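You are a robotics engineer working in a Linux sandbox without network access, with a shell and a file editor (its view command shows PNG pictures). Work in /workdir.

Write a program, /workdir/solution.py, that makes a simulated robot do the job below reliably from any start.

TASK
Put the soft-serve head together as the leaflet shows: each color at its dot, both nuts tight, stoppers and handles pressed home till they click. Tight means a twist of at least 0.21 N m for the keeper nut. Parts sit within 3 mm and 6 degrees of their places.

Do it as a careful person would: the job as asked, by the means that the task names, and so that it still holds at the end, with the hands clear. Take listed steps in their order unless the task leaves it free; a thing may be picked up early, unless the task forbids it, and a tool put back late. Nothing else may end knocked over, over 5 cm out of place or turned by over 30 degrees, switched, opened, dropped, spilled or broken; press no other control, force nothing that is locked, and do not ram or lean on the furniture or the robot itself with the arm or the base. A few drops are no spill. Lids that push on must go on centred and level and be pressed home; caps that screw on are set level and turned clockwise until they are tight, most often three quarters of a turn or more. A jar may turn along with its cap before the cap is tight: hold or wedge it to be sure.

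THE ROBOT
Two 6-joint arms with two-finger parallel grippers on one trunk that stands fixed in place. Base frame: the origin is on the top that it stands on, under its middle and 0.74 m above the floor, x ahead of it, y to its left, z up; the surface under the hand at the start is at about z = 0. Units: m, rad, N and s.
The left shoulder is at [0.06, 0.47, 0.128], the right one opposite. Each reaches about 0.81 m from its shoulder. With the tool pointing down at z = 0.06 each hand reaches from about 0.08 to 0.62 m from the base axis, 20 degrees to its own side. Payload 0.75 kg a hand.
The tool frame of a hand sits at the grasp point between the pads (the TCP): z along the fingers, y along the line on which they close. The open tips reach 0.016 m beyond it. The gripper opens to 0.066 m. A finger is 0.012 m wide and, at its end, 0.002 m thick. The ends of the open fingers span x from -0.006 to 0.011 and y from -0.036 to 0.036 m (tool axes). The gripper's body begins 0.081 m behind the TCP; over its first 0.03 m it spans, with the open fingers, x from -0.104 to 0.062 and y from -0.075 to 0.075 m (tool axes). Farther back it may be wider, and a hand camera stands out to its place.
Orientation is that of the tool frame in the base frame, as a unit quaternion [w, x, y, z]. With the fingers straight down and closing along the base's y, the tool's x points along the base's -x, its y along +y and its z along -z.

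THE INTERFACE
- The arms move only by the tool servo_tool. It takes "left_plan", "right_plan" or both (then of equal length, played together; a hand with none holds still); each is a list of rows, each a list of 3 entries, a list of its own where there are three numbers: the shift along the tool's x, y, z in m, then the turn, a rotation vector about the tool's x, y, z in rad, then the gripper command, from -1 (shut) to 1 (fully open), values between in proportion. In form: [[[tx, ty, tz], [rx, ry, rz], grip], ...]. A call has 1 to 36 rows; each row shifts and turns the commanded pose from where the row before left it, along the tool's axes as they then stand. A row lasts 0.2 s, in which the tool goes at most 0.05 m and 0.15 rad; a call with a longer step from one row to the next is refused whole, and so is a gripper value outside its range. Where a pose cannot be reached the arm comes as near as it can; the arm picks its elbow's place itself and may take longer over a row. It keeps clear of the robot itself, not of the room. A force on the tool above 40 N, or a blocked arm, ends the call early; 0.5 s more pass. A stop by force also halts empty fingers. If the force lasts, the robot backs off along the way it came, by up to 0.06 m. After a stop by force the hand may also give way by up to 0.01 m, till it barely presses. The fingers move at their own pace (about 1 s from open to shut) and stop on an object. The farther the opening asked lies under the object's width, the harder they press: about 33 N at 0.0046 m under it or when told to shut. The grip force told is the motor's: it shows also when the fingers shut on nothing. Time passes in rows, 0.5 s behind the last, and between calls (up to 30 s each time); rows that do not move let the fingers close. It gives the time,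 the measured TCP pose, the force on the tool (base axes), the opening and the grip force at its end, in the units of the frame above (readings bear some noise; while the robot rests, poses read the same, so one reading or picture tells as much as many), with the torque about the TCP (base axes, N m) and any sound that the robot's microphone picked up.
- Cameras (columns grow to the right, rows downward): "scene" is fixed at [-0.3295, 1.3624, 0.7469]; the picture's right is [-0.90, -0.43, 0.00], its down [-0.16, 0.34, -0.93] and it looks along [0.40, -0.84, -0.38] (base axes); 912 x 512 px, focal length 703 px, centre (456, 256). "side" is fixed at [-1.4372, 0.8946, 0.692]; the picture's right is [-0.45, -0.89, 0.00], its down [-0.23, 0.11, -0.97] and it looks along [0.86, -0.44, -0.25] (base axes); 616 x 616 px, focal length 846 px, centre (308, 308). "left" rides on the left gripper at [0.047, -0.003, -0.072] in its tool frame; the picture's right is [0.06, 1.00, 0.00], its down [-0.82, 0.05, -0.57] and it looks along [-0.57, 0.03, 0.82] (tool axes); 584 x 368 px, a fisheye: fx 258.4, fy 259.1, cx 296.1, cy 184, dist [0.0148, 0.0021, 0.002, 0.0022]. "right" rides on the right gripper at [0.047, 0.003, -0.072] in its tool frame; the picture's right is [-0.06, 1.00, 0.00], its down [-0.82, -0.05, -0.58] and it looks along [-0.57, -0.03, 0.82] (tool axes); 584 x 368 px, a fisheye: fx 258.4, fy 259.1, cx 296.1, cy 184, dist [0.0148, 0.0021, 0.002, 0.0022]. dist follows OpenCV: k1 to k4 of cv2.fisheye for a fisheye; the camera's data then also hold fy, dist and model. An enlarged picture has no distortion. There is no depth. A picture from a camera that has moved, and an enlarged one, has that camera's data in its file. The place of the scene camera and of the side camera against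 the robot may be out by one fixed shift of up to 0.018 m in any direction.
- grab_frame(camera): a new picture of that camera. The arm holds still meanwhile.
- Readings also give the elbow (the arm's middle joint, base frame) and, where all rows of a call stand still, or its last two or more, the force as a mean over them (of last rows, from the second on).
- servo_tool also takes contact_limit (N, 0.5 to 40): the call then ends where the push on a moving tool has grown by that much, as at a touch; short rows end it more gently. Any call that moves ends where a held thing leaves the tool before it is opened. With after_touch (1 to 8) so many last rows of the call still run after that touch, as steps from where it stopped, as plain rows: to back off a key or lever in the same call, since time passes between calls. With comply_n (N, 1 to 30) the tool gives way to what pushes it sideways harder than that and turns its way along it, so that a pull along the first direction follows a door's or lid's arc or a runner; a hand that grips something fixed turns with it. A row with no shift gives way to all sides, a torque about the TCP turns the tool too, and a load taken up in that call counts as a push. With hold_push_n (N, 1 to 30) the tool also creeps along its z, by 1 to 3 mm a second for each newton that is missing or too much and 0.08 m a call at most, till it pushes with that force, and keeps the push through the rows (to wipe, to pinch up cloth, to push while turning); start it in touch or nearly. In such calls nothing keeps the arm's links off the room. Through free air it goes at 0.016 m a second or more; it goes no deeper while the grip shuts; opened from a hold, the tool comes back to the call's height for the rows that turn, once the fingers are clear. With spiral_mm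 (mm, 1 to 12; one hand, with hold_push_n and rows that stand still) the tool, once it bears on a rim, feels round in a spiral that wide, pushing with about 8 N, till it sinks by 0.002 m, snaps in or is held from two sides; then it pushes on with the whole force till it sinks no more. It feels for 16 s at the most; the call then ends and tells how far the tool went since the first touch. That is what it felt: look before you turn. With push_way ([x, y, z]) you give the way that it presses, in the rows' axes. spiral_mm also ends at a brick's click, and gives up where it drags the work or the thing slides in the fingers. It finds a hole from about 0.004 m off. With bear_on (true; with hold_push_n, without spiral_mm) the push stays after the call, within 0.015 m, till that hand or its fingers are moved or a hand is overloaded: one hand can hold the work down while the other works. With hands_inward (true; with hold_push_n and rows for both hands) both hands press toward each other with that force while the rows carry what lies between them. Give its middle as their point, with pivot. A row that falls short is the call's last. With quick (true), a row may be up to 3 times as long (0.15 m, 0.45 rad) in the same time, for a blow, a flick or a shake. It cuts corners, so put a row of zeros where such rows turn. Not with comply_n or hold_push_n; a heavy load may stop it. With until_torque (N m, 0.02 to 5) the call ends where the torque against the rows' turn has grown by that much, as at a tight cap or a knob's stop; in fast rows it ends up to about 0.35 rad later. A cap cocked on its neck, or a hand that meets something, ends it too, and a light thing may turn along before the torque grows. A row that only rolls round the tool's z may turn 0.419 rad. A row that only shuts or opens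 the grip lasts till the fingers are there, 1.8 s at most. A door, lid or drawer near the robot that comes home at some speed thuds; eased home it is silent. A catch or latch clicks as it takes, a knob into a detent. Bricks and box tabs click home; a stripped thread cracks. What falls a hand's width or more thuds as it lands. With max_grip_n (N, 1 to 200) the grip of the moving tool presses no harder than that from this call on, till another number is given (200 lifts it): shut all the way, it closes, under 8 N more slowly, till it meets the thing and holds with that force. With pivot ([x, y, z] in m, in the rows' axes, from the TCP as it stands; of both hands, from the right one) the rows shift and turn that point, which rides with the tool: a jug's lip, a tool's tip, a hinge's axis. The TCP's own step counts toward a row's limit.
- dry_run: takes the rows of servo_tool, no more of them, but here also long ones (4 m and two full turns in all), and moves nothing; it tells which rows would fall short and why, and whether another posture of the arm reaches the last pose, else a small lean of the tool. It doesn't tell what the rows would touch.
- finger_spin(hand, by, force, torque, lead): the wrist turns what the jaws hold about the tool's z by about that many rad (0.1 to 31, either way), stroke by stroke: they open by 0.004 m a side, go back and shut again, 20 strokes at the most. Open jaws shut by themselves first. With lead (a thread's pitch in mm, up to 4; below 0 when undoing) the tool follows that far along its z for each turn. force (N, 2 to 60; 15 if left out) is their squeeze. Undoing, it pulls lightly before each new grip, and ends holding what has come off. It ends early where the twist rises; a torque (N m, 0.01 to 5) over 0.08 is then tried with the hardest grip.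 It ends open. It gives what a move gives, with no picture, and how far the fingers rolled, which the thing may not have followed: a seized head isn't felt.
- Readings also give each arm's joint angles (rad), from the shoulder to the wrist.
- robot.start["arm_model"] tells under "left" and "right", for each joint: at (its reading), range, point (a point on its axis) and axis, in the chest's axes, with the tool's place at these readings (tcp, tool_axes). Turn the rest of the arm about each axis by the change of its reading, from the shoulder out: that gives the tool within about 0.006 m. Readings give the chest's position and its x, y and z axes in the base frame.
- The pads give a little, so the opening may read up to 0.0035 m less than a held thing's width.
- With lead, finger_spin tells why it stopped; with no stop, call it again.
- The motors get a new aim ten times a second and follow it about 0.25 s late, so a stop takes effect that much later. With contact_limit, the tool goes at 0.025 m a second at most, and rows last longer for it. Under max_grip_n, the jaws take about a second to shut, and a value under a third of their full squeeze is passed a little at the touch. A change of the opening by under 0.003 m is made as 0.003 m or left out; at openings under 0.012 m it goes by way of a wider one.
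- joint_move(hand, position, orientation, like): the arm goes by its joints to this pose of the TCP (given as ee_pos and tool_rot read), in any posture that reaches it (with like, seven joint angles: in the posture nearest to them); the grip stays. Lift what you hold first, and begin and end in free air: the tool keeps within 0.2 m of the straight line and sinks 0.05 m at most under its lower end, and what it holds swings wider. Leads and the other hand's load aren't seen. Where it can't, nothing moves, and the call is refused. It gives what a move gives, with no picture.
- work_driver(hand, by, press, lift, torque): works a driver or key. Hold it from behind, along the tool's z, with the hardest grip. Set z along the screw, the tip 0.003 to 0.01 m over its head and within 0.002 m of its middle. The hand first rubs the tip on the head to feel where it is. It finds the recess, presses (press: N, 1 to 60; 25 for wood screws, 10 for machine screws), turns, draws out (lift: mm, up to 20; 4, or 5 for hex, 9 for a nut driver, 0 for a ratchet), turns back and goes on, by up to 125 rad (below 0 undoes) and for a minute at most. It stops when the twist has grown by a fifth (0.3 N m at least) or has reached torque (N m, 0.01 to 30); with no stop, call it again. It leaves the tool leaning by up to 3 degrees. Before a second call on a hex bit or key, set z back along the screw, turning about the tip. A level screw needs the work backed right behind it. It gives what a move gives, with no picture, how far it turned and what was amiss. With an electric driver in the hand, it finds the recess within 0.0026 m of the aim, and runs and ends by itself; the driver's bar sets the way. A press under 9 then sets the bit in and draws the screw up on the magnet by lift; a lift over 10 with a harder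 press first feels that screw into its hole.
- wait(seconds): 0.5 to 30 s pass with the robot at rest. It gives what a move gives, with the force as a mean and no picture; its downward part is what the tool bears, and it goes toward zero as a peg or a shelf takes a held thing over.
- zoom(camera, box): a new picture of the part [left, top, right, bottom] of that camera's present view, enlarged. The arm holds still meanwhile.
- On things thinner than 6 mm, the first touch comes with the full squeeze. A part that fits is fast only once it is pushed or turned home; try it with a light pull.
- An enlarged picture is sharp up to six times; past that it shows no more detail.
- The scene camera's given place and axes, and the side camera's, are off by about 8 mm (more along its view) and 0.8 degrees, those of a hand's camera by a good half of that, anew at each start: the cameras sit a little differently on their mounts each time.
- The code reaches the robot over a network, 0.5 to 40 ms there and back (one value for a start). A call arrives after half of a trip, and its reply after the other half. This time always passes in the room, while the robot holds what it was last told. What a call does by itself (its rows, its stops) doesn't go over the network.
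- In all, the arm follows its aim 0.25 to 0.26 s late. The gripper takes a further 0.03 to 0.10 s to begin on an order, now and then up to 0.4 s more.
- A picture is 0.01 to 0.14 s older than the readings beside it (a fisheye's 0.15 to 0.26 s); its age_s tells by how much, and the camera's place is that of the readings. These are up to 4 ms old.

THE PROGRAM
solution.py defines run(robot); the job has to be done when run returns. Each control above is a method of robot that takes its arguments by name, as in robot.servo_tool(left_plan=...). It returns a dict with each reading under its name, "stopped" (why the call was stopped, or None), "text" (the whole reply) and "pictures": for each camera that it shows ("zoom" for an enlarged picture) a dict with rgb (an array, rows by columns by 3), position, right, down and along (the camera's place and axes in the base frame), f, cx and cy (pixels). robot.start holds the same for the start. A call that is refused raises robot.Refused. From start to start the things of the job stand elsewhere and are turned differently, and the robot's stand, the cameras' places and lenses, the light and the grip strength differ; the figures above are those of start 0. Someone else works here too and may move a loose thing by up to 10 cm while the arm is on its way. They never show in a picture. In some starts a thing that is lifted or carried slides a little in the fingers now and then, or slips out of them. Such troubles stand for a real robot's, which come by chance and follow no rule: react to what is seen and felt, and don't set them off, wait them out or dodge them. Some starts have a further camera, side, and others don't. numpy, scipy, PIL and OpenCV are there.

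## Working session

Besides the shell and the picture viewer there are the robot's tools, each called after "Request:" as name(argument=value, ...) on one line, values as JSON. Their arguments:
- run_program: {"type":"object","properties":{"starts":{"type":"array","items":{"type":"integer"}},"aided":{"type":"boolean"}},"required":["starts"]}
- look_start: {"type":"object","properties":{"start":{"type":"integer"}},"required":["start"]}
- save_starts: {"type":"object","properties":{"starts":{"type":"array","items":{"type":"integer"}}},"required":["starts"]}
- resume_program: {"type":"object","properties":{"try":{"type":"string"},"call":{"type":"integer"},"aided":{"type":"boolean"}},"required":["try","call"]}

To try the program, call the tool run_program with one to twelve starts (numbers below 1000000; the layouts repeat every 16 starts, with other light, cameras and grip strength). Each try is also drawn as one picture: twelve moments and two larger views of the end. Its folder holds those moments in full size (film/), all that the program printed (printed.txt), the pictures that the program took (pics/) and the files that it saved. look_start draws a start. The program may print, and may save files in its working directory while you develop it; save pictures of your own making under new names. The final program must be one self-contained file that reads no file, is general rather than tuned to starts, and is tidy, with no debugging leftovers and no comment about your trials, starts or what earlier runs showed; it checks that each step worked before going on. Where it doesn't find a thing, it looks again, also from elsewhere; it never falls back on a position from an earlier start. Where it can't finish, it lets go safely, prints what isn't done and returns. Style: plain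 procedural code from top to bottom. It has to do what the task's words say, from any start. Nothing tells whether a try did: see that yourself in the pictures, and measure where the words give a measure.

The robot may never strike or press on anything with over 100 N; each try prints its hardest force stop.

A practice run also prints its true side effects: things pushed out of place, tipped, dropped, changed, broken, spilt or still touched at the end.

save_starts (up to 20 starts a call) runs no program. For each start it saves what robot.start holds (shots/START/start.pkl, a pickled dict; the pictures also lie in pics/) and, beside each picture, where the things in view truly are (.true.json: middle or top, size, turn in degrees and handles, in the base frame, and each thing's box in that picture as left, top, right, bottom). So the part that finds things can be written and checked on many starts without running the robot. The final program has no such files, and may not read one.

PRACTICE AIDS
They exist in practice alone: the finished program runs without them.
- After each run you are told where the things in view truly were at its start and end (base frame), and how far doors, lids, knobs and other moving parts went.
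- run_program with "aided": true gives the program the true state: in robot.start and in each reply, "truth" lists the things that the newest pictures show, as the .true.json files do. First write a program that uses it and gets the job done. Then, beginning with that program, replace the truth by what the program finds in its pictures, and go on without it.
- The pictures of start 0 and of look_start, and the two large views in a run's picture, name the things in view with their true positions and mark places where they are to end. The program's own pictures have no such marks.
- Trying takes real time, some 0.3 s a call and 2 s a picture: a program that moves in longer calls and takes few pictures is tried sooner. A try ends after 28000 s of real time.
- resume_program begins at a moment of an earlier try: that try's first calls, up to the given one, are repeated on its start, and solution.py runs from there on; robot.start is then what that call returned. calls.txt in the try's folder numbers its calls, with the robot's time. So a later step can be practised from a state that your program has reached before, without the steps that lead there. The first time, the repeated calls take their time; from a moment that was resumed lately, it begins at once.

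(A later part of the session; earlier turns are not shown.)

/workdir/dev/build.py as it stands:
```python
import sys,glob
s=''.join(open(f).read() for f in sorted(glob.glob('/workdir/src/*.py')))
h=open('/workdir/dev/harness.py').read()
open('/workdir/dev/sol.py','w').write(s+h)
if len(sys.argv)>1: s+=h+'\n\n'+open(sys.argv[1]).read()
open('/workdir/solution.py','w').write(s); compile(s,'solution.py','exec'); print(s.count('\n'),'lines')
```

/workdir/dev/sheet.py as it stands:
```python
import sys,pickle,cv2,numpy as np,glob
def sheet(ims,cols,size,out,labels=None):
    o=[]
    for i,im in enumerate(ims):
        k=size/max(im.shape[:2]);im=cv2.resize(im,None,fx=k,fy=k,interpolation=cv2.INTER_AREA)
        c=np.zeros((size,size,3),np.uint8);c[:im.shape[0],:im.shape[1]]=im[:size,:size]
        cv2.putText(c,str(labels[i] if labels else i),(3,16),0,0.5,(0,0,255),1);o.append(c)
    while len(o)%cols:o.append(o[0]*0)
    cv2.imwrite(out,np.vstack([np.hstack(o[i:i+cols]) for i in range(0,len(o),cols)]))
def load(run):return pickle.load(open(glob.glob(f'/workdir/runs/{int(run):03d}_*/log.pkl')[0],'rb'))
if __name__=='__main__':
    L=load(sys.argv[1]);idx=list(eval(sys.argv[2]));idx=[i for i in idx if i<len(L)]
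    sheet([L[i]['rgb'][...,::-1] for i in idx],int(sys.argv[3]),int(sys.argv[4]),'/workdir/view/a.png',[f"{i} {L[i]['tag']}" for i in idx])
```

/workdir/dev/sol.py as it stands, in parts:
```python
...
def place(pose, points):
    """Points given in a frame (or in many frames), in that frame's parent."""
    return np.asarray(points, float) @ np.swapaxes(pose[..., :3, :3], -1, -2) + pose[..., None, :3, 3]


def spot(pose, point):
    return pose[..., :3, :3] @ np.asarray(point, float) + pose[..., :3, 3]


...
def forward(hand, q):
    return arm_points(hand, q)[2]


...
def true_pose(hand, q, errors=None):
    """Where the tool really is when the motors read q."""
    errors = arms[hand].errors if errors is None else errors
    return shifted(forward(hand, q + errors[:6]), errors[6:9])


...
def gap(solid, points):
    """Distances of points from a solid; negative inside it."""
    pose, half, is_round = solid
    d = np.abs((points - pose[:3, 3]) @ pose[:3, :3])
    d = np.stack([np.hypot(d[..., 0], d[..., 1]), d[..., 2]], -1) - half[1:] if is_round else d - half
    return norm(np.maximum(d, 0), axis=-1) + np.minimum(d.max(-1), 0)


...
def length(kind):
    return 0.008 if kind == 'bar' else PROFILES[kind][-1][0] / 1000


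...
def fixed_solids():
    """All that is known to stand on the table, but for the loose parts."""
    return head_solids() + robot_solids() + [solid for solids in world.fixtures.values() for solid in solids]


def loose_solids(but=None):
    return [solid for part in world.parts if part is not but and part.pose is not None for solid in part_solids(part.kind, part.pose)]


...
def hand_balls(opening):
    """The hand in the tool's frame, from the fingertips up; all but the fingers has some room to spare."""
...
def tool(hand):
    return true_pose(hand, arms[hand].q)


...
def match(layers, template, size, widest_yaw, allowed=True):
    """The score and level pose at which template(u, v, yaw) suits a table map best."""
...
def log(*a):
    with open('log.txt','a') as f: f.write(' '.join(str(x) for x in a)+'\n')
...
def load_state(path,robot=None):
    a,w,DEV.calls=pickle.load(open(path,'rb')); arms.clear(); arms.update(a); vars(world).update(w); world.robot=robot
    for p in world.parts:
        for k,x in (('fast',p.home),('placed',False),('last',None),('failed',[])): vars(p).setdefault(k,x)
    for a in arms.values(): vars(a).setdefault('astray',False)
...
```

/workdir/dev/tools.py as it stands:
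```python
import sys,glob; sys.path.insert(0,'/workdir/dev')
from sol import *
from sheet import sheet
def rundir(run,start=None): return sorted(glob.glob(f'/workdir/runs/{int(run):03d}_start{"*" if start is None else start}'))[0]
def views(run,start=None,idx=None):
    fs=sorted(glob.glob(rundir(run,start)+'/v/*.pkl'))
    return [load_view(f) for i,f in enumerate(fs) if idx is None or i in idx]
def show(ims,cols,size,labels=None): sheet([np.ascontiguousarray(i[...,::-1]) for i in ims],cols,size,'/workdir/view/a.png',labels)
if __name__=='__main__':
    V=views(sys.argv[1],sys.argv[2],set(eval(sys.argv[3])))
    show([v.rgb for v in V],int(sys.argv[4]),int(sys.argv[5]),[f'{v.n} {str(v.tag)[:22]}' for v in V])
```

```bash
cd /workdir; for s in 32 37 38 42 43; do echo "## $s"; grep -B5 -A6 "not gripped" runs/022_start$s/log.txt | cut -c1-200; done
```

```text
## 32
   check stopper [73, 74] 0.05 [ 0.  0. 12.] T[   3.3 -125.3   12. ] tilt 0/0
===== stopper red right ang 60 lean 30 cost 2.3 pick 1.1 end 1.1 at [ 276. -224.   17.] rest None call 107 t=341 cpu=67 real=559
   last look 75 0.94 [ 0.2  0.7 -0.2  0.4 13.   4.9] T[ 4.9 -1.3 -0.4] tilt 90/90
   lower 3 [0.5 1.9 4.2] [ 5. -2. -6.] [ 1.3  3.6 10.7]
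   grip 0.0272 0.018
!! stopper red the part was not gripped call 189
candidates stopper [0.77, 0.01, 0.01, 0.0, 0.0, 0.0]
examine stopper red 0.79 [ 0.2584 -0.2126  0.0179  0.4029  1.5494 -0.4481] False
===== stopper red right ang 90 lean 1 cost 3.5 pick 0.7 end inf at [ 276. -223.   17.] rest [ 0.09 -0.28  0.01] call 120 t=374 cpu=74 real=597
   last look 81 0.92 [  0.4  -0.3  -0.5  -8.5 -20.3  -0.4] T[ 4.9 -1.2  0.2] tilt 89/90
   lower 6 [ 0.4 -0.5 -1.4] [-3. -0. -1.] [-0.1 -0.6  0.9]
   grip 0.0162 0.018
--
===== handle blue right ang 60 lean 27 cost 1.8 pick 1.1 end 0.8 at [ 336. -457.   12.] rest None call 696 t=1542 cpu=137 real=2002
   last look 197 0.90 [-0.4 -0.6 -0.5 -1.1  0.1 -0.8] T[ 5.  -0.9 -0.6] tilt 87/87
   [call 896 t=1548.4] right hand out of reach, approached as far as the arm can: row 4 (row 4: the arm would meet the robot's body; short by 0.003 m and 0.0 rad)
   lower 9 [ 0.7 -0.3 16.1] [ 2. -2.  1.] [ 0.3 -0.5  1.6]
   grip 0.0358 0.026
!! handle blue the part was not gripped call 906
candidates handle [0.83, 0.4, 0.0, 0.0, 0.0, 0.0]
examine handle blue 0.94 [ 0.3686 -0.4673  0.0105 -2.0059  0.308   2.1009] False
===== handle blue right ang -90 lean 3 cost 2.0 pick 0.2 end inf at [ 337. -457.   12.] rest [ 0.35 -0.44  0.01] call 716 t=1584 cpu=144 real=2040
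   last look 203 0.94 [ 0.2 -0.6 -1.4 22.9 -2.6 18.3] T[ 5.9 -0.9 -0.6] tilt 86/87
   lower 4 [-0.7  0.4 -0.2] [ 3. -0.  2.] [0.1 0.8 1.4]
   grip 0.0238 0.026
## 37
   check spring [101, 102] 0.05 [-2.  2. -3.] T[ 57.9 -82.7 108.5] tilt 0/0
===== spring coil left ang 25 lean 26 cost 0.6 pick 0.4 end 0.2 at [275. 140.  15.] rest None call 269 t=553 cpu=68 real=828
   last look 103 0.85 [ -0.1  -1.2  -1.1 -49.9 -36.5 176.3] T[ 3.2  1.  -1.5] tilt 2/0
   lower 0 [ 3.7 -6.2 22.8] [-34. -20.  13.] [-4.6  1.6 13.1]
   grip 0.0315 0.022
!! spring coil the part was not gripped call 375
candidates spring [0.43, 0.04, 0.04, 0.04, 0.03, 0.03]
examine spring coil 0.83 [ 0.2743  0.1362 -0.0001 -0.0156  0.0123 -2.2069] False
===== spring coil right ang 35 lean 34 cost 0.7 pick 0.4 end 0.3 at [275. 136.  15.] rest None call 278 t=580 cpu=72 real=861
   last look 109 0.93 [  -2.4   -1.2    2.5   39.3   -4.1 -108.3] T[-1.3 -0.3  2.2] tilt 1/0
   lower 5 [ 0.8 -0.6 -1.8] [-3. -2. -4.] [-1.4 -4.9  0.5]
   grip 0.0204 0.022
## 38
   check spring [128, 129] 0.01 [-2.  2. -3.] T[-3.  52.5 -3.5] tilt 0/0
===== spring coil left ang 60 lean 31 cost 1.6 pick 0.9 end 0.8 at [246. 247.  11.] rest None call 376 t=781 cpu=90 real=1085
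   last look 130 0.76 [ -0.5  -0.8 -12.3 -83.9 -59.7   5.8] T[ -1.8   2.  -11.5] tilt 90/90
   lower 1 [-0.1  1.2  6.8] [-2. -3.  1.] [-0.5  2.8  7.8]
   grip 0.0315 0.022
!! spring coil the part was not gripped call 510
candidates spring [0.73, 0.03, 0.02, 0.02, 0.02, 0.02]
examine spring coil 0.72 [ 0.244   0.2611  0.0101  0.38    1.955  -1.9451] False
===== spring coil left ang -60 lean 31 cost 1.9 pick 0.9 end 1.0 at [245. 247.  11.] rest None call 386 t=804 cpu=93 real=1111
   last look 136 0.71 [  -0.8   -3.8   -4.1 -155.4   -7.3  -23.8] T[-1.8 -1.1 -3.6] tilt 88/90
   lower 3 [-0.8 -0.3  0.5] [ 3.  5. -2.] [ 1.  -0.6  1.3]
   grip 0.0205 0.022
## 42
   check stopper [59, 60] 0.04 [ 0.  1. 13.] T[155.5 299.9 104. ] tilt 0/90
===== stopper red right ang 60 lean 30 cost 4.2 pick 3.2 end 1.0 at [ 162. -287.    9.] rest None call 69 t=241 cpu=51 real=420
   last look 61 0.92 [-0.2 -0.6 -0.6  1.  -1.4 -1.2] T[-5.3 -0.6 -0.5] tilt 90/90
   lower 2 [-1.1  0.2  4.2] [ -1.   3. -14.] [-0.5  0.7 10.1]
   grip 0.0229 0.018
!! stopper red the part was not gripped call 136
candidates stopper [0.86, 0.0, 0.0, 0.0, 0.0, 0.0]
examine stopper red 0.91 [ 0.1422 -0.2832  0.0087  0.1879  1.5671 -0.1451] False
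===== stopper red right ang 90 lean 0 cost 4.7 pick 0.9 end inf at [ 162. -287.    9.] rest [ 0.19 -0.24  0.01] call 81 t=272 cpu=59 real=467
   last look 67 0.90 [  0.4  -0.2  -0.8  -0.5 -14.4  -2. ] T[-4.8 -0.6 -0.4] tilt 90/90
   lower 4 [-0.4 -0.6 -0.2] [-9.  3. -2.] [0.1 0.4 1.2]
   grip 0.0162 0.018
## 43
   check spring [119, 120] 0.07 [-2.  2. -3.] T[-2.2 55.8 -3.5] tilt 0/0
===== spring coil left ang 52 lean 38 cost 1.8 pick 1.2 end 0.6 at [266. 167.  11.] rest None call 353 t=737 cpu=90 real=1064
   last look 121 0.73 [  0.2  -0.4  -5.6 -19.1  -3.3 -95.1] T[ 0.2  3.7 -6. ] tilt 92/90
   lower 3 [ 3.6 -1.1  4.2] [-6. -3. 10.] [-0.6  1.  13.2]
   grip 0.0316 0.022
!! spring coil the part was not gripped call 481
candidates spring [0.65, 0.03, 0.03, 0.02, 0.02, 0.02]
examine spring coil 0.69 [ 0.2646  0.1527  0.012  -1.2266  1.202   1.1221] False
===== spring coil left ang -60 lean 31 cost 2.1 pick 1.0 end 1.0 at [265. 167.  11.] rest None call 366 t=769 cpu=99 real=1104
   last look 127 0.67 [ 0.1 -1.2 -2.5 66.3 57.  12.5] T[-1.1  3.  -2. ] tilt 91/90
   lower 3 [ 0.1 -0.2 -0.5] [-2.  2. -4.] [0.7 0.3 1.6]
   grip 0.0203 0.022
--
   check handle [215, 216] 0.08 [ 1.  2. -1.] T[  1.1 -41.2  -1. ] tilt 0/0
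===== handle yellow right ang 52 lean 34 cost 2.0 pick 1.4 end 0.6 at [ 349. -145.   12.] rest None call 865 t=1720 cpu=161 real=2275
   last look 217 0.96 [ -0.6   1.7  -0.5 -12.1  -0.2  -6.5] T[ 1.1  5.9 -0.4] tilt 86/87
   lower 0 [ 4.1  3.7 23.5] [ 18. -19.  15.] [ -8.1 -14.2  15.2]
   grip 0.0365 0.026
!! handle yellow the part was not gripped call 1086
candidates handle [0.83, 0.43, 0.0, 0.0, 0.0, 0.0]
examine handle yellow 1.00 [ 0.3773 -0.1274  0.0097  1.8751  0.4935 -1.9927] False
===== handle yellow right ang -60 lean 28 cost 3.7 pick 1.8 end 2.7 at [ 348. -144.   12.] rest [0.09 0.19 0.01] call 875 t=1749 cpu=169 real=2306
   last look 223 0.90 [0.2 0.6 0.1 5.1 4.2 6.9] T[ 1.3  6.  -0.2] tilt 87/87
   lower 3 [-0.5  0.   0.5] [ 1. -1.  1.] [-0.1  0.7  1.5]
   grip 0.0244 0.026
```

```bash
cd /workdir; cat dev/dd.py; cat dev/thold.py; python3 dev/dd.py 4 420 22:33:80,98,259,264 22:47:72,73 22:43:224 22:40:144
```

```text
"""dd.py COLS SIZE RUN:START:n,n,... ..."""
import sys,glob,cv2
from sheet import sheet
fs=[];names=[]
for a in sys.argv[3:]:
    r,s,ns=a.split(':'); d=f'/workdir/runs/{int(r):03d}_start{s}'
    for n in eval('['+ns+']') if 'range' not in ns else eval(ns):
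        f=glob.glob(f'{d}/d/{n:04d}_*.jpg')
        if f: fs.append(cv2.imread(f[0]))
        else:
            import pickle; fs.append(cv2.imdecode(pickle.load(open(f'{d}/v/{n:04d}.pkl','rb'))['png'],1))
        names.append(f'{s}:{n}')
sheet(fs,int(sys.argv[1]),int(sys.argv[2]),'/workdir/view/a.png',names)
from tools import *
import re,time
def holds(run,s):
    d=rundir(run,s); load_state(d+'/state0.pkl'); out=[]; part=None; base=None
    for l in open(d+'/log.txt'):
        w=l.split()
        if l.startswith('====='): part=SimpleNamespace(kind=w[1],colour=w[2],pose=None); first=None; ang=w[5]
        if w and w[0]=='hold':
            v=load_view(f'{d}/v/{int(w[1]):04d}.pkl')
            if first is None: first=v.held
            out.append((part,v,first,ang))
    return out
def terr(v,part,pose):
    DEV.truth=v.truth; c=spot(pose,length(part.kind)/2*Z); T=[t for t in v.truth if {'valve':'draw valve','handle':'draw handle','bar':'keeper bar'}.get(part.kind,part.kind) in t['name']]
    if not T: return np.full(3,np.nan)
    return (c-np.array(min(T,key=lambda t:norm(np.array(t['centre'])-c))['centre']))*1000
if __name__=='__main__':
  kinds=sys.argv[3].split(','); os.chdir('/tmp')
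  for s in eval(sys.argv[2]):
    for part,v,first,ang in holds(sys.argv[1],s):
        if part.kind not in kinds: continue
        t0=time.time(); sc,P=measure_held(v,part,v.tool@first); dt=time.time()-t0; f=[round(float(x[0]),2) for x in DEV.found]
        H=inv(v.tool)@P; at=GRASP_HEIGHT[part.kind]*Z
        # perturbed prior
        rot=about(Y,rng.uniform(-.2,.2))@H[:3,:3]; pr=frame(rot,spot(H,at)+rng.uniform(-.01,.01,3)*[1,0,1]-rot@at)
        sc2,P2=measure_held(v,part,v.tool@pr)
        print(s,v.n,part.kind,ang,f,'d',((spot(H,at)-spot(first,at))*1000).round(1),f'{np.degrees(np.cross(first[:3,2],H[:3,2])[1]):.1f}','T',terr(v,part,P).round(1),f'| {sc2:.2f}',((P2-P)[:3,3]*1000).round(1),f'{dt:.1f}s')
```

View /workdir/view/a.png

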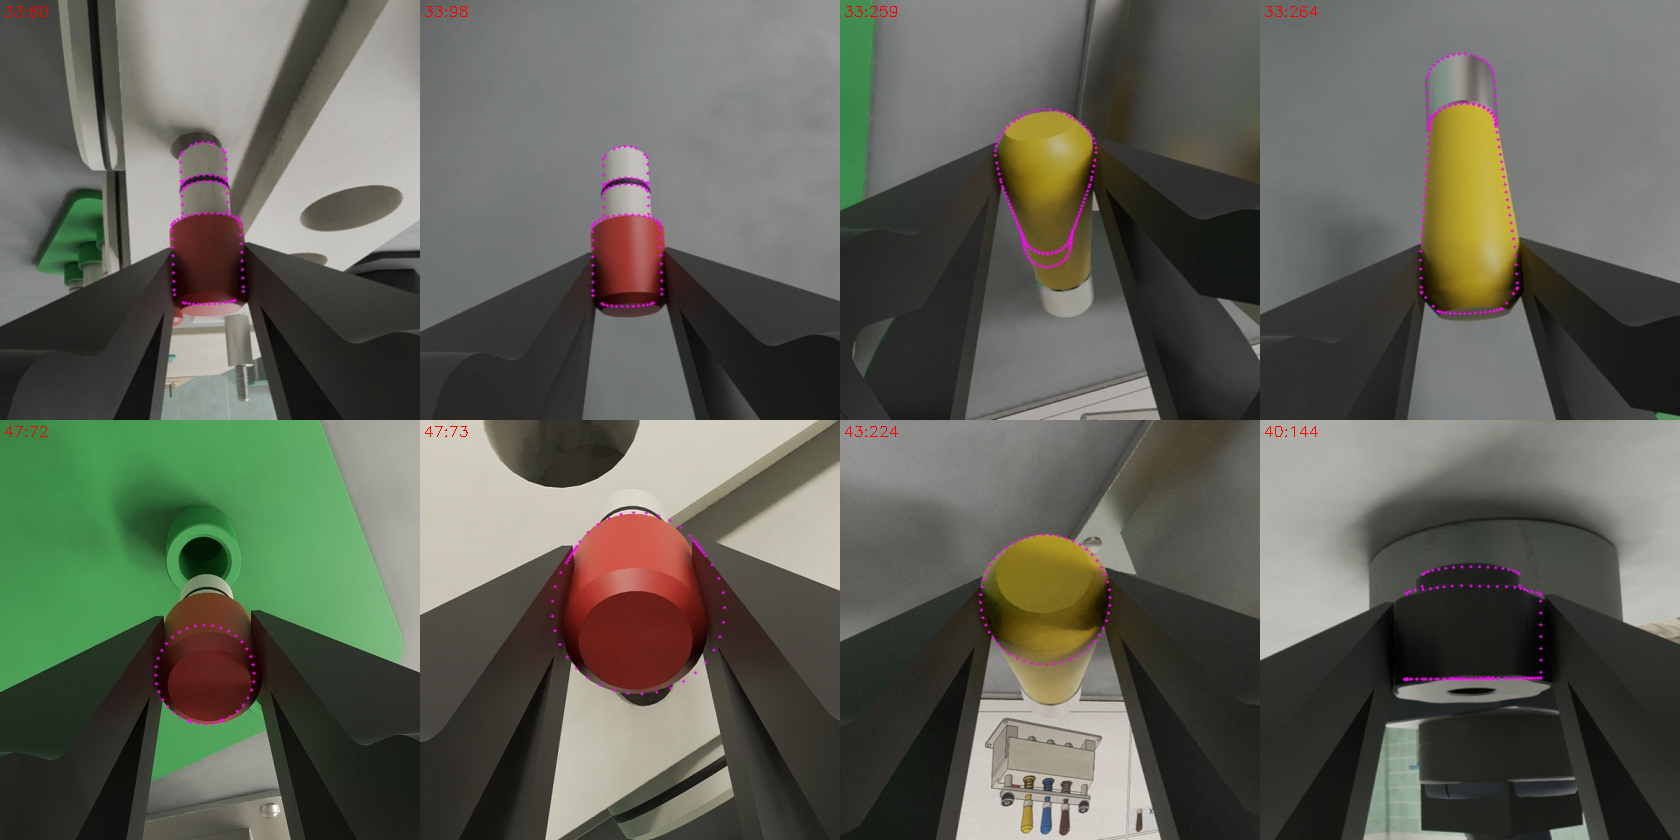

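```bash
cd /workdir; cat dev/tools.py | head -40; python3 - <<'E'
import pickle
d=pickle.load(open('/workdir/runs/022_start32/v/0103.pkl','rb'))
for t in d['truth']: print(t)
E
```

```text
import sys,glob; sys.path.insert(0,'/workdir/dev')
from sol import *
from sheet import sheet
def rundir(run,start=None): return sorted(glob.glob(f'/workdir/runs/{int(run):03d}_start{"*" if start is None else start}'))[0]
def views(run,start=None,idx=None):
    fs=sorted(glob.glob(rundir(run,start)+'/v/*.pkl'))
    return [load_view(f) for i,f in enumerate(fs) if idx is None or i in idx]
def show(ims,cols,size,labels=None): sheet([np.ascontiguousarray(i[...,::-1]) for i in ims],cols,size,'/workdir/view/a.png',labels)
if __name__=='__main__':
    V=views(sys.argv[1],sys.argv[2],set(eval(sys.argv[3])))
    show([v.rgb for v in V],int(sys.argv[4]),int(sys.argv[5]),[f'{v.n} {str(v.tag)[:22]}' for v in V])
{'name': 'chocolate draw valve', 'centre': [0.435, 0.255, 0.072], 'size': [0.028, 0.028, 0.128], 'yaw': -87.0, 'tilt': 0, 'foot_top_z': [0.008, 0.136]}
{'name': 'return spring', 'centre': [0.074, 0.112, 0.015], 'size': [0.022, 0.022, 0.029], 'yaw': 5.0, 'tilt': 0, 'foot_top_z': [0.0, 0.029]}
{'name': 'twist draw valve', 'centre': [0.433, 0.366, 0.099], 'size': [0.028, 0.028, 0.128], 'yaw': -94.0, 'tilt': 1, 'foot_top_z': [0.034, 0.163]}
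{'name': 'return spring', 'centre': [0.466, 0.158, 0.015], 'size': [0.022, 0.022, 0.029], 'yaw': -120.0, 'tilt': 0, 'foot_top_z': [0.0, 0.029]}
{'name': 'vanilla draw valve', 'centre': [0.33, -0.047, 0.114], 'size': [0.028, 0.028, 0.128], 'yaw': -131.0, 'tilt': 0, 'foot_top_z': [0.05, 0.178]}
{'name': 'return spring', 'centre': [0.24, 0.253, 0.015], 'size': [0.022, 0.022, 0.029], 'yaw': -50.0, 'tilt': 0, 'foot_top_z': [0.0, 0.029]}
{'name': 'keeper bar', 'centre': [0.23, 0.008, 0.018], 'size': [0.224, 0.03, 0.008], 'yaw': -63.0, 'tilt': 0, 'foot_top_z': [0.014, 0.022]}
{'name': 'chocolate draw handle', 'centre': [0.447, -0.299, 0.012], 'size': [0.026, 0.026, 0.067], 'yaw': -32.0, 'tilt': 87, 'foot_top_z': [-0.006, 0.029]}
{'name': 'twist draw handle', 'centre': [0.331, -0.457, 0.012], 'size': [0.026, 0.026, 0.067], 'yaw': -95.0, 'tilt': 87, 'foot_top_z': [-0.006, 0.029]}
{'name': 'vanilla draw handle', 'centre': [0.292, -0.17, 0.02], 'size': [0.026, 0.026, 0.067], 'yaw': 1.0, 'tilt': 87, 'foot_top_z': [0.002, 0.038]}
{'name': 'prime stopper', 'centre': [0.378, 0.062, 0.1], 'size': [0.018, 0.018, 0.04], 'yaw': -61.0, 'tilt': 0, 'foot_top_z': [0.08, 0.12]}
{'name': 'keeper nut', 'centre': [0.275, -0.276, 0.018], 'size': [0.028, 0.028, 0.02], 'yaw': 150.0, 'tilt': 0, 'foot_top_z': [0.008, 0.028]}
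{'name': 'prime stopper', 'centre': [0.378, -0.062, 0.1], 'size': [0.018, 0.018, 0.04], 'yaw': -56.0, 'tilt': 0, 'foot_top_z': [0.08, 0.12]}
{'name': 'keeper nut', 'centre': [0.413, -0.392, 0.01], 'size': [0.028, 0.028, 0.02], 'yaw': 25.0, 'tilt': 0, 'foot_top_z': [0.0, 0.02]}
{'name': 'valve board', 'centre': [0.391, 0.309, 0.014], 'size': [0.18, 0.17, 0.028], 'yaw': -87.0, 'tilt': 0, 'foot_top_z': [0.0, 0.028]}
{'name': 'soft-serve head leaflet', 'centre': [0.609, 0.036, 0.133], 'size': [0.42, 0.193, 0.265], 'yaw': -94.0, 'tilt': 0, 'foot_top_z': [0.0, 0.265]}
```

```bash
cd /workdir/dev; python3 build.py exp/full.py >/dev/null 2>&1 || (cd ..; python3 dev/build.py exp/full.py); cat > slips.py <<'E'
from tools import *
import re
W={'valve':'draw valve','handle':'draw handle','bar':'keeper bar'}
def shift_of(d):
    load_state(d+'/state0.pkl')
    for f in sorted(glob.glob(d+'/v/*.pkl'))[:30]:
        v=pickle.load(open(f,'rb'))
        for t in v['truth'] or []:
            if 'head' in t['name'] and 'leaflet' not in t['name']:
                return t
for run in eval(sys.argv[1]):
  for d in sorted(glob.glob(f'/workdir/runs/{run:03d}_*')):
    if not os.path.exists(d+'/state0.pkl'): continue
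    load_state(d+'/state0.pkl')
    # common shift from seated parts
    L=open(d+'/log.txt').read().split('\n'); S=[]
    for l in L:
        m=re.match(r'\s+check (stopper|valve|handle) .*\] ([\d.]+) \[(.*?)\] T\[(.*?)\]',l)
        if m and float(m[2])>0.4: S.append(np.array(m[4].split(),float)-np.array(m[3].split(),float))
    if not S: continue
    S=np.median(S,0)/1000
    prev=None
    for l in L:
        w=l.split()
        if l.startswith('====='): kind=w[1]; ang=w[5]; prev=None
        if w and w[0]=='blocked': prev='x'
        if w and w[0]=='hold' and not isinstance(prev,str):
            v=SimpleNamespace(**pickle.load(open(f'{d}/v/{int(w[1]):04d}.pkl','rb')))
            P=v.tool@v.held; c=spot(P,length(kind)/2*Z)
            T=[t for t in v.truth if W.get(kind,kind) in t['name']]
            if not T: continue
            t=min(T,key=lambda t:norm(np.array(t['centre'])-c))
            tc=spot(inv(v.tool),np.array(t['centre'])+S)
            ref=spot(v.held,length(kind)/2*Z) if prev is None else prev[0]
            held=v.held if prev is None else prev[1]
            tilt=np.degrees(np.arccos((v.tool@held)[2,2])); tt=t['tilt']
            if kind in('spring',): tt=min((tt,180-tt),key=lambda x:abs(x-tilt))
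            dd=(tc-ref)*1000
            if norm(dd)>3.5 or abs(tilt-tt)>4: print(run,d.split('start')[1],v.n,kind,ang,'first' if prev is None else 'second','d',dd.round(1),'g',(v.tool[:3,:3].T@-Z).round(2),f'tilt exp {tilt:.0f} true {tt}')
            prev=(tc,held)
E
python3 slips.py "[19,20,21,22]"
```

```text
2002 lines
22 32 103 valve 15 first d [-1.1 -0.2 17.2] g [0.23 0.   0.97] tilt exp 2 true 1
22 33 99 stopper 45 second d [ 2.5 -0.4  4.2] g [0.76 0.03 0.65] tilt exp 4 true 5
22 33 119 stopper 45 first d [-2.7  0.6 -3.1] g [-0.73  0.    0.68] tilt exp 92 true 91
22 33 120 stopper 45 second d [ 2.4 -1.2  3.4] g [0.76 0.03 0.65] tilt exp 5 true 5
22 33 265 handle 45 second d [1.7 1.3 2.9] g [0.74 0.   0.68] tilt exp 3 true 3
22 35 75 stopper 60 first d [ 1.  -3.6  3.9] g [-0.52  0.01  0.85] tilt exp 91 true 91
22 35 76 stopper 60 second d [-0.5  4.1 -3.3] g [ 0.86 -0.03  0.51] tilt exp 2 true 1
22 35 141 nut 0 first d [-2.1  2.6  1.5] g [-0.06  0.02  1.  ] tilt exp 2 true 1
22 37 110 spring 35 first d [-1.1 -0.4  3.8] g [0.55 0.01 0.84] tilt exp 1 true 1
22 37 166 nut -15 first d [ 0.1 -0.2 -3.1] g [-0.28 -0.    0.96] tilt exp 3 true 179
22 37 167 nut -15 second d [-0.1 -0.4 -0.7] g [-0.26 -0.01  0.97] tilt exp 2 true 179
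22 38 90 valve 15 second d [ 2.5 -2.   1.8] g [0.2  0.   0.98] tilt exp 3 true 1
22 38 137 spring -60 first d [ 1.7  1.5 -4.7] g [0.49 0.02 0.87] tilt exp 91 true 91
22 40 143 nut 45 first d [-2.1 -2.  -3.6] g [-0.69 -0.18  0.71] tilt exp 90 true 90
22 40 144 nut 45 second d [0.  0.9 4.4] g [0.72 0.01 0.69] tilt exp 0 true 0
22 40 156 nut 0 first d [-5.5  1.7 -0.5] g [-0.08  0.02  1.  ] tilt exp 3 true 1
22 40 157 nut 0 second d [ 5.3 -1.6  1.9] g [-0.07  0.02  1.  ] tilt exp 3 true 1
22 40 165 handle 60 second d [ 4.  -0.9 -1.2] g [ 0.88 -0.01  0.48] tilt exp 1 true 2
22 40 172 handle 35 first d [-0.6 -4.3  1.6] g [-0.81  0.02  0.59] tilt exp 88 true 89
22 40 173 handle 35 second d [ 1.1  3.7 -1.8] g [0.55 0.01 0.83] tilt exp 1 true 1
22 41 71 stopper 60 second d [-0.4  3.5  0.2] g [ 0.88 -0.01  0.48] tilt exp 1 true 1
22 41 86 valve 25 first d [-2.7  2.8  1.8] g [0.4  0.02 0.92] tilt exp 2 true 1
22 41 102 spring 35 first d [-1.4  0.2  5.1] g [ 0.57 -0.02  0.82] tilt exp 1 true 1
22 41 112 spring 25 first d [ 3.7  2.7 -0.4] g [0.45 0.03 0.89] tilt exp 2 true 2
22 41 113 spring 25 second d [-2.3 -2.8  0.5] g [ 0.42 -0.01  0.91] tilt exp 1 true 2
22 41 120 spring 15 first d [ 4.4  2.3 -0.5] g [0.26 0.02 0.96] tilt exp 2 true 2
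22 41 127 spring 52 first d [-2.9  4.3 -0.5] g [-0.63  0.03  0.77] tilt exp 91 true 91
22 41 128 spring 52 second d [ 2.4 -4.2  0.7] g [ 0.77 -0.04  0.64] tilt exp 3 true 3
22 41 144 nut 0 second d [-4.3 -1.9  1.4] g [-0.02  0.01  1.  ] tilt exp 0 true 2
22 41 156 nut 0 first d [-1.7  3.5  2.2] g [-0.03 -0.01  1.  ] tilt exp 1 true 1
22 41 164 handle -90 first d [ 3.5  1.2 -0.3] g [-0.09 -0.16  0.98] tilt exp 84 true 85
22 41 165 handle -90 second d [-6.2  2.  -1. ] g [-0.05 -0.01  1.  ] tilt exp 87 true 87
22 41 169 handle 52 first d [ 3.7 -3.7 -0.1] g [-0.59  0.    0.81] tilt exp 90 true 88
22 41 170 handle 52 second d [-2.8  4.2 -1.5] g [ 0.79 -0.01  0.61] tilt exp 2 true 1
22 41 177 handle 35 first d [-1.2 -3.6 -0.8] g [-0.78  0.02  0.62] tilt exp 86 true 87
22 41 178 handle 35 second d [1.  3.7 1.4] g [ 0.57 -0.01  0.82] tilt exp 1 true 1
22 41 185 handle 35 first d [-0.3  3.3 -1.7] g [-0.76 -0.03  0.65] tilt exp 82 true 83
22 43 81 stopper 60 second d [-0.3 -3.7  1.1] g [0.87 0.02 0.5 ] tilt exp 2 true 1
22 43 89 valve 15 second d [ 4.7 -2.7 -0.1] g [ 0.21 -0.01  0.98] tilt exp 3 true 1
22 43 96 valve 15 first d [-3.4  0.9  0.4] g [0.23 0.   0.97] tilt exp 1 true 1
22 43 136 spring 52 first d [ 2.1  0.7 -6.7] g [-0.62 -0.01  0.78] tilt exp 91 true 91
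22 43 156 bar 0 first d [-5.1 -0.2 37.2] g [-0.04  0.    1.  ] tilt exp 2 true 0
22 43 157 bar 0 second d [ -16.2 -125.4  143.3] g [-0.03  0.    1.  ] tilt exp 2 true 0
22 43 164 nut 15 first d [-1.2 -2.6  2.4] g [0.26 0.01 0.97] tilt exp 1 true 1
22 43 177 nut 45 second d [ 3.1 -0.   2.4] g [ 0.71 -0.02  0.7 ] tilt exp 1 true 1
22 43 189 nut 0 first d [2.7 2.2 2. ] g [-0.02  0.    1.  ] tilt exp 1 true 1
22 43 190 nut 0 second d [-3.4 -1.1  0. ] g [-0.03 -0.    1.  ] tilt exp 0 true 2
22 43 210 handle 60 first d [ 2.6 -2.3 -0.7] g [-0.48  0.02  0.88] tilt exp 90 true 88
22 44 62 stopper 60 first d [-2.8  0.2 -2.4] g [-0.66 -0.02  0.75] tilt exp 102 true 101
22 44 63 stopper 60 second d [3.9 0.2 2.4] g [ 0.87 -0.    0.49] tilt exp 1 true 1
22 44 75 stopper 60 first d [-1.6  3.5 -1.3] g [-0.52 -0.01  0.85] tilt exp 91 true 90
22 44 76 stopper 60 second d [ 1.8 -1.6  2.7] g [ 0.86 -0.    0.5 ] tilt exp 0 true 1
22 44 108 spring 0 second d [3.2 1.2 1.7] g [-0.08 -0.01  1.  ] tilt exp 1 true 5
22 44 117 spring 15 first d [-3.2 -0.6  2.3] g [ 0.2  -0.02  0.98] tilt exp 1 true 3
22 44 127 spring 52 first d [ 1.3  0.6 -5.2] g [-0.64  0.02  0.77] tilt exp 92 true 91
22 44 147 nut 0 first d [-2.4  3.3  2.2] g [-0.04 -0.02  1.  ] tilt exp 3 true 2
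22 44 155 nut 0 first d [2.3 3.1 1.6] g [-0.02  0.04  1.  ] tilt exp 3 true 4
22 44 163 handle 90 first d [ 4.7 -0.7  1. ] g [-0.22 -0.    0.98] tilt exp 103 true 102
22 44 164 handle 90 second d [-5.2  5.3 -2.4] g [0.03 0.01 1.  ] tilt exp 89 true 88
22 44 168 handle 52 first d [ 1.   4.  -1.9] g [-0.6   0.02  0.8 ] tilt exp 89 true 88
22 44 169 handle 52 second d [-1.2 -4.1  2.3] g [0.78 0.03 0.62] tilt exp 1 true 1
22 44 176 handle 60 first d [-4.9  1.9 -3.1] g [-0.42  0.    0.91] tilt exp 87 true 85
22 44 177 handle 60 second d [ 5.2 -1.8  1.7] g [0.87 0.03 0.49] tilt exp 2 true 1
22 44 184 handle 90 first d [ 2.2 -3.4  1. ] g [0.04 0.03 1.  ] tilt exp 90 true 88
22 44 185 handle 90 second d [-3.5  6.3 -2.8] g [0.06 0.02 1.  ] tilt exp 88 true 86
```

```bash
cd /workdir; sed -n 205,216p runs/022_start43/log.txt | cut -c1-200;  sed -n 170,204p runs/022_start43/log.txt | cut -c1-200; python3 dev/dd.py 4 420 22:43:135,136,137,138,139,148,156,157
```

```text
  probe full
   check spring [151, 152] 0.65 [0. 0. 0.] T[ 1.5  3.8 -0.5] tilt 0/179
-- checkpoint 8 after robot call 665
  probe empty
   check bar [153, 154] 0.16 [-1. -2. 20.] T[120.8  17.8 148. ] tilt 0/0
===== bar metal left ang 0 lean 0 cost 0.2 pick 0.1 end 0.0 at [159. -10.  18.] rest None call 514 t=986 cpu=108 real=1392
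   last look 155 0.70 [ 0.  -0.8 -0.1 -2.2  7.6  1.9] T[ 0.9  4.3 -0.1] tilt 0/0
   lower 6 [-0.2  0.  -1.5] [3. 1. 2.] [-0.5  1.8  1. ]
   grip 0.0293 0.03
   hold 156 0.84 foot [-0.3  0.1  0.4] axis [ 0.5 -0.1  0. ] 0.0293 T[ 0.1  8.6 36.9] tilt 2/0
   carry 0.26 [-1.13  0.6   0.93 -0.04  1.6   0.43]
   hold 157 0.67 foot [-0.4 -0.   0.4] axis [0.2 0.6 0. ] 0.0293 T[126.1  21.9 179.6] tilt 1/0
   check spring [133, 134] 0.11 [-2.  2.  1.] T[-2.5 55.8  0.5] tilt 0/0
===== spring coil left ang 52 lean 38 cost 1.4 pick 0.8 end 0.6 at [159. 275.  11.] rest None call 405 t=841 cpu=103 real=1199
   last look 135 0.77 [   0.4   -0.7   -7.1   21.2   -3.2 -115. ] T[-3.1  3.5 -7. ] tilt 91/90
   lower 2 [0.4 1.  3.5] [ 3. -2.  5.] [-2.9  4.  15.1]
   grip 0.0203 0.022
   hold 136 0.89 foot [ 0. -0. -0.] axis [-0. -0. -0.] 0.0203 T[-2.7  4.2 -6.6] tilt 91/89
   carry 0.88 [-1.37  0.13  1.99  1.1   0.76 -1.72]
   hold 137 0.86 foot [0. 0. 0.] axis [ 0. -0.  0.] 0.0203 T[ 5.9  2.5 -0.5] tilt 1/178
   lower 4 [-0.6  0.3 -0.9] [ 6.  3. -0.] [-1.1  1.2  1. ]
   sink 67.1/1.0 65.9/3.5 65.6/6.8 [ 0.  -2.1 65.6]
   blocked 138 T[ 5.4  1.8 -0.9] tilt 0/180
   hold 139 0.84 foot [0. 0. 0.] axis [ 0. -0.  0.] 0.0203 T[ 5.9  2.5 -0.2] tilt 2/178
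   lower 8 [-1.4 -1.1  0.2] [ 1. -2. -7.] [-0.9  2.3 -0.2]
   sink 68.2/-0.2 66.0/2.3 65.7/7.2 [ 0.8 -2.7 65.7]
   blocked 140 T[ 5.2  2.3 -0.8] tilt 1/180
   hold 141 0.87 foot [ 0.  0. -0.] axis [-0. -0.  0.] 0.0203 T[ 5.9  2.1 -0.6] tilt 1/178
   lower 6 [ 0.2  0.8 -0.4] [2. 1. 5.] [-0.7  1.9 -1.1]
   sink 67.6/-1.1 67.3/0.6 65.8/5.3 65.8/8.9 [ 1.1 -2.2 65.8]
   blocked 142 T[ 5.9  2.1 -0.7] tilt 1/180
   hold 143 0.87 foot [ 0.  0. -0.] axis [0. 0. 0.] 0.0203 T[ 5.3  2.2 -0.6] tilt 2/178
   lower 6 [-1.4  0.3 -1.1] [ 7.  1. -4.] [ 0.   3.1 -1. ]
   sink 66.9/-1.0 66.5/1.0 65.8/4.7 65.8/7.5 [ 0.1 -2.  65.8]
   blocked 144 T[ 5.1  2.6 -0.7] tilt 1/180
   hold 145 0.87 foot [ 0.  0. -0.] axis [ 0. -0.  0.] 0.0203 T[ 5.5  2.2 -0.8] tilt 2/178
   lower 7 [0.  0.  0.4] [ 3. -1. -4.] [-0.2  0.7  1.1]
   sink 68.4/1.1 67.2/1.6 65.8/5.9 65.8/9.6 [ 0.4 -1.6 65.8]
   blocked 146 T[ 5.4  2.6 -0.7] tilt 1/180
   hold 147 0.87 foot [0. 0. 0.] axis [ 0. -0. -0.] 0.0203 T[ 5.5  2.5 -0. ] tilt 2/178
   lower 7 [0.  0.1 0.8] [-4. -0.  1.] [0.1 0.4 0. ]
   sink 68.8/0.0 66.9/1.7 65.7/3.2 65.8/5.7 65.7/11.1 [ 1.7 -1.5 65.7]
   blocked 148 T[ 5.3  2.  -0.8] tilt 1/180
   hold 149 0.88 foot [ 0. -0. -0.] axis [ 0.  0. -0.] 0.0203 T[ 5.1  2.  -0.4] tilt 2/178
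   lower 6 [-0.7  0.1  0.6] [-1.  2. -4.] [-0.7  1.9 -0.3]
   sink 68.6/-0.3 66.8/0.4 65.6/5.9 60.0/1.6 55.1/0.9 51.3/2.4 47.4/1.4 42.6/1.5 39.3/1.2 37.1/2.4 32.7/2.4 29.3/1.9 27.4/3.6 24.2/2.1 21.5/4.4 16.9/3.4 13.7/3.5 12.6/4.7 10.3/6.1 8.2/6.4 5.0/7.1 1.1/
   check spring [150] 0.66 [1. 0. 0.] T[ 2.5  3.8 -0.5] tilt 0/179
```

View /workdir/view/a.png

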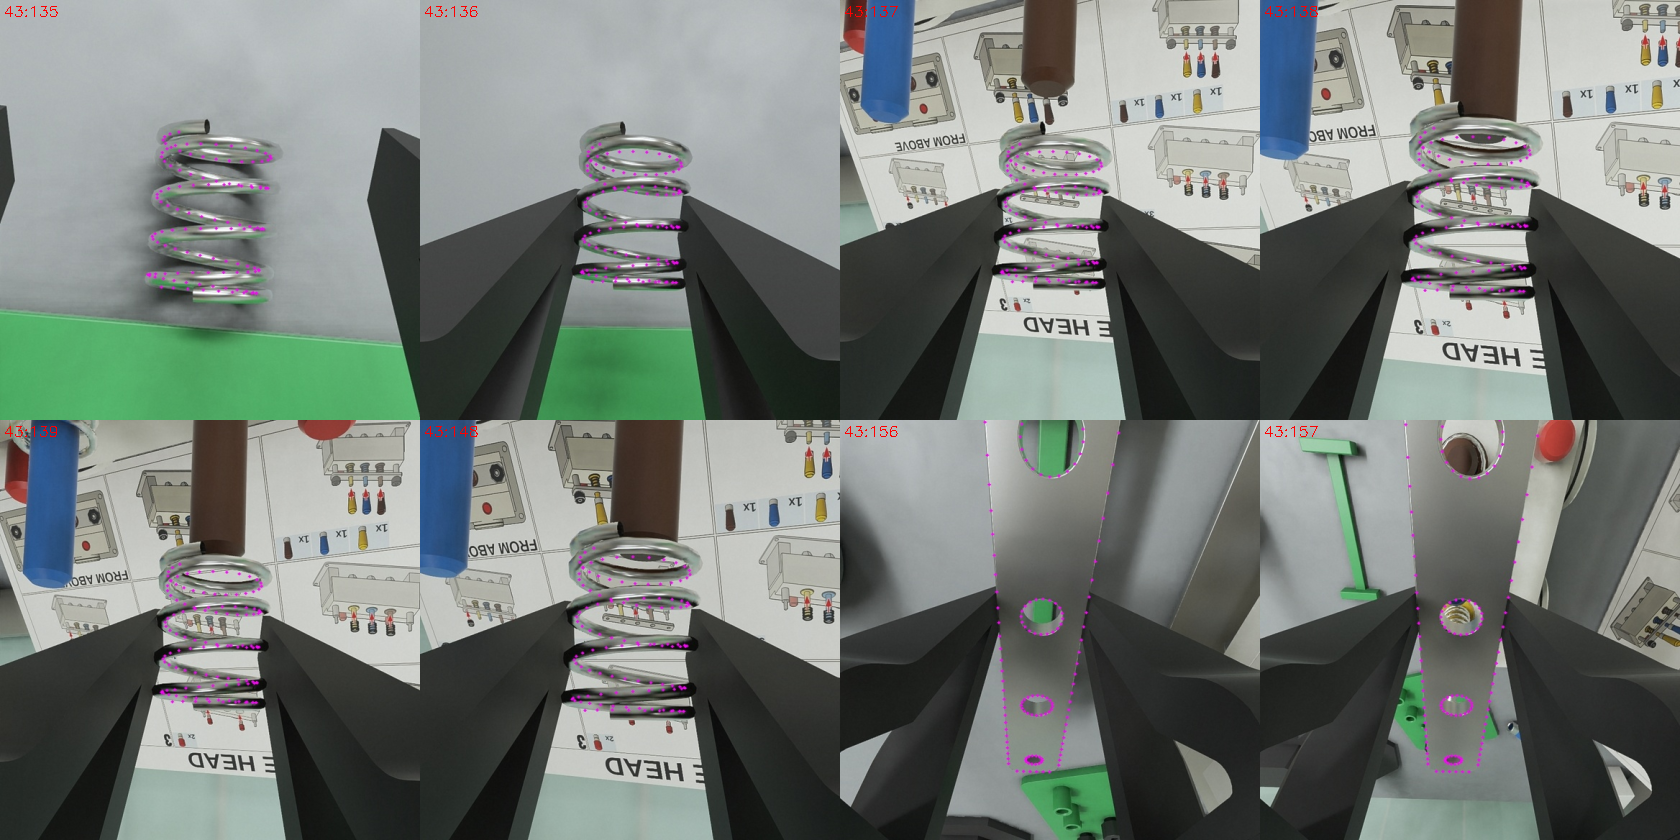

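```bash
cd /workdir/dev; cat > coll.py <<'E'
from tools import *
for s,k,call in ((37,5,375),(43,13,1086),(32,1,189),(42,0,136)):
    d=rundir(22,s); load_state(f'{d}/state{k}.pkl'); R=pickle.load(open(d+'/rec.pkl','rb'))
    print('##',s)
    for r in R:
        if call-5<=r[7]<=call:
            hand,cmd,q,f,t,fn,astray,n,w=r
            T=true_pose(hand,q); sh=hand_balls(w); P=place(T,sh[:,:3])
            sol=fixed_solids()+loose_solids(); G=np.array([gap(x,P)-sh[:,3] for x in sol]); i,j=np.unravel_index(G.argmin(),G.shape)
            order=np.argsort(G.min(1))[:3]
            print(n,fn,hand,(T[:3,3]*1000).round(),'cmd-q',((forward(hand,cmd)-forward(hand,q))[:3,3]*1000).round(1),f,t,w,[(round(G[i].min()*1000,1),(sol[i][0][:3,3]*1000).round().tolist(),(sol[i][1]*1000).round().tolist(),(sh[G[i].argmin()]*1000).round().tolist()) for i in order[:2]])
E
python3 coll.py; cd ..; python3 dev/dd.py 4 420 22:37:103,163,164,165,166,167 22:43:217 22:42:61
```

```text
## 37
371 move_freely left [382. 103. 243.] cmd-q [-4.7 -1.8  8.4] [-4.73  3.91 -2.65] [-0.04 -0.06  0.03] 0.0216 [(np.float64(62.4), [334.0, 100.0, 175.0], [6.0, 6.0, 1.0], [-3.0, 11.0, 16.0, 0.0]), (np.float64(64.2), [334.0, 100.0, 142.0], [6.0, 6.0, 32.0], [-3.0, 11.0, 16.0, 0.0])]
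373 move_freely left [274. 145.  59.] cmd-q [ 0.8 -5.9  5.1] [-0.93  2.26  0.05] [0.07 0.02 0.03] 0.0435 [(np.float64(11.5), [275.0, 140.0, 15.0], [11.0, 11.0, 14.0], [9.0, -22.0, 16.0, 0.0]), (np.float64(14.8), [334.0, 148.0, 176.0], [6.0, 6.0, 1.0], [-90.0, -12.0, -116.0, 20.0])]
375 lower_onto left [279. 133.  45.] cmd-q [-2.9 -0.1 -5.7] [-4.6  1.6 13.1] [-0.11 -1.22  0.26] 0.0315 [(np.float64(-2.5), [275.0, 140.0, 15.0], [11.0, 11.0, 14.0], [9.0, 16.0, 16.0, 0.0]), (np.float64(6.2), [334.0, 148.0, 176.0], [6.0, 6.0, 1.0], [-90.0, 12.0, -116.0, 20.0])]
## 43
1081 move_freely right [218. -46. 339.] cmd-q [-1.  -1.9  5.1] [-0.53 -5.09 -3.6 ] [0.01 0.04 0.01] 0.0354 [(np.float64(105.8), [278.0, 7.0, 229.0], [13.0, 13.0, 3.0], [9.0, 20.0, 16.0, 0.0]), (np.float64(110.5), [278.0, 7.0, 221.0], [13.0, 13.0, 5.0], [9.0, 20.0, 16.0, 0.0])]
1084 move_freely right [ 317. -162.   55.] cmd-q [5.  3.1 5.4] [-1.67 -1.7   0.  ] [-0.07 -0.01 -0.06] 0.0484 [(np.float64(8.2), [280.0, 5.0, 55.0], [28.0, 112.0, 55.0], [-7.0, -61.0, -79.0, 19.0]), (np.float64(17.4), [327.0, 5.0, 50.0], [19.0, 112.0, 50.0], [27.0, -39.0, -28.0, 0.0])]
1086 lower_onto right [ 326. -154.   44.] cmd-q [ 0.6 -0.3 -6.4] [ -8.1 -14.2  15.2] [1.69 0.48 1.39] 0.0365 [(np.float64(1.2), [280.0, 5.0, 55.0], [28.0, 112.0, 55.0], [-7.0, -61.0, -79.0, 19.0]), (np.float64(9.3), [349.0, -144.0, 12.0], [13.0, 13.0, 19.0], [-3.0, 18.0, 16.0, 0.0])]
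## 32
184 move_freely right [ 292. -239.   63.] cmd-q [0.4 5.4 2.5] [-1.97 -0.93  0.37] [-0.04  0.11  0.07] 0.0396 [(np.float64(20.1), [283.0, -271.0, 20.0], [13.0, 13.0, 8.0], [-3.0, -22.0, 16.0, 0.0]), (np.float64(21.4), [302.0, -200.0, 19.0], [10.0, 10.0, 7.0], [-3.0, 22.0, 16.0, 0.0])]
186 lower_onto right [ 295. -231.   39.] cmd-q [-2.2  3.3 -0.1] [0.8 0.5 1.5] [-0.08  0.06  0.06] 0.0276 [(np.float64(2.5), [283.0, -229.0, 17.0], [9.0, 9.0, 9.0], [-3.0, -14.0, 16.0, 0.0]), (np.float64(3.9), [292.0, -234.0, 17.0], [9.0, 9.0, 1.0], [-3.0, -14.0, 16.0, 0.0])]
187 lower_onto right [ 292. -232.   32.] cmd-q [-1.9  2.3 -0.6] [ 0.4 -0.3  1.8] [-0.01  0.08  0.02] 0.0276 [(np.float64(3.4), [283.0, -229.0, 17.0], [9.0, 9.0, 9.0], [-3.0, -14.0, 16.0, 0.0]), (np.float64(3.5), [283.0, -271.0, 20.0], [13.0, 13.0, 8.0], [-12.0, -22.0, -6.0, 0.0])]
188 lower_onto right [ 293. -231.   29.] cmd-q [-2.3  0.5 -1.8] [0.9 1.  5.8] [-0.17  0.06  0.06] 0.0272 [(np.float64(1.9), [283.0, -229.0, 17.0], [9.0, 9.0, 9.0], [3.0, -14.0, 16.0, 0.0]), (np.float64(1.9), [292.0, -234.0, 17.0], [9.0, 9.0, 1.0], [-6.0, -14.0, 9.0, 0.0])]
189 lower_onto right [ 293. -231.   29.] cmd-q [-2.8 -1.4 -4.3] [ 1.3  3.6 10.7] [-0.25  0.06  0.05] 0.0272 [(np.float64(1.8), [283.0, -229.0, 17.0], [9.0, 9.0, 9.0], [6.0, -14.0, 16.0, 0.0]), (np.float64(1.9), [292.0, -234.0, 17.0], [9.0, 9.0, 1.0], [-6.0, -14.0, 9.0, 0.0])]
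## 42
131 move_freely left [275. 509. 355.] cmd-q [-5.4  1.   5.3] [2.5 0.8 2. ] [-0.04 -0.09 -0.01] 0.0661 [(np.float64(219.0), [60.0, 470.0, 85.0], [72.0, 72.0, 85.0], [9.0, -33.0, 16.0, 0.0]), (np.float64(264.0), [277.0, 298.0, 135.0], [6.0, 6.0, 1.0], [9.0, -35.0, 16.0, 0.0])]
132 move_freely right [ 182. -291.   58.] cmd-q [-0.7  0.   1.2] [0.21 0.27 1.08] [-0.04  0.03  0.06] 0.04 [(np.float64(26.7), [206.0, -325.0, 14.0], [10.0, 10.0, 14.0], [-9.0, -26.0, 2.0, 0.0]), (np.float64(30.1), [171.0, -289.0, 9.0], [9.0, 9.0, 9.0], [-3.0, 20.0, 16.0, 0.0])]
134 lower_onto right [ 181. -292.   31.] cmd-q [0.1 0.7 0.6] [0.8 0.6 1.5] [-0.06  0.11  0.03] 0.0229 [(np.float64(3.1), [171.0, -289.0, 9.0], [9.0, 9.0, 9.0], [-3.0, 11.0, 16.0, 0.0]), (np.float64(4.8), [180.0, -291.0, 9.0], [9.0, 9.0, 1.0], [-3.0, 11.0, 16.0, 0.0])]
135 lower_onto right [ 181. -292.   25.] cmd-q [1.1 0.6 0.1] [0.  0.5 1.8] [-0.07  0.07  0.06] 0.0229 [(np.float64(1.5), [206.0, -325.0, 14.0], [10.0, 10.0, 14.0], [-16.0, -23.0, -16.0, 0.0]), (np.float64(1.7), [171.0, -289.0, 9.0], [9.0, 9.0, 9.0], [-3.0, 11.0, 16.0, 0.0])]
136 lower_onto right [ 181. -292.   23.] cmd-q [ 2.2  0.5 -1.5] [-0.5  0.7 10.1] [-0.34 -0.15 -0.01] 0.0229 [(np.float64(1.2), [206.0, -325.0, 14.0], [10.0, 10.0, 14.0], [-16.0, -23.0, -16.0, 0.0]), (np.float64(1.8), [171.0, -289.0, 9.0], [9.0, 9.0, 9.0], [0.0, 11.0, 16.0, 0.0])]
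```

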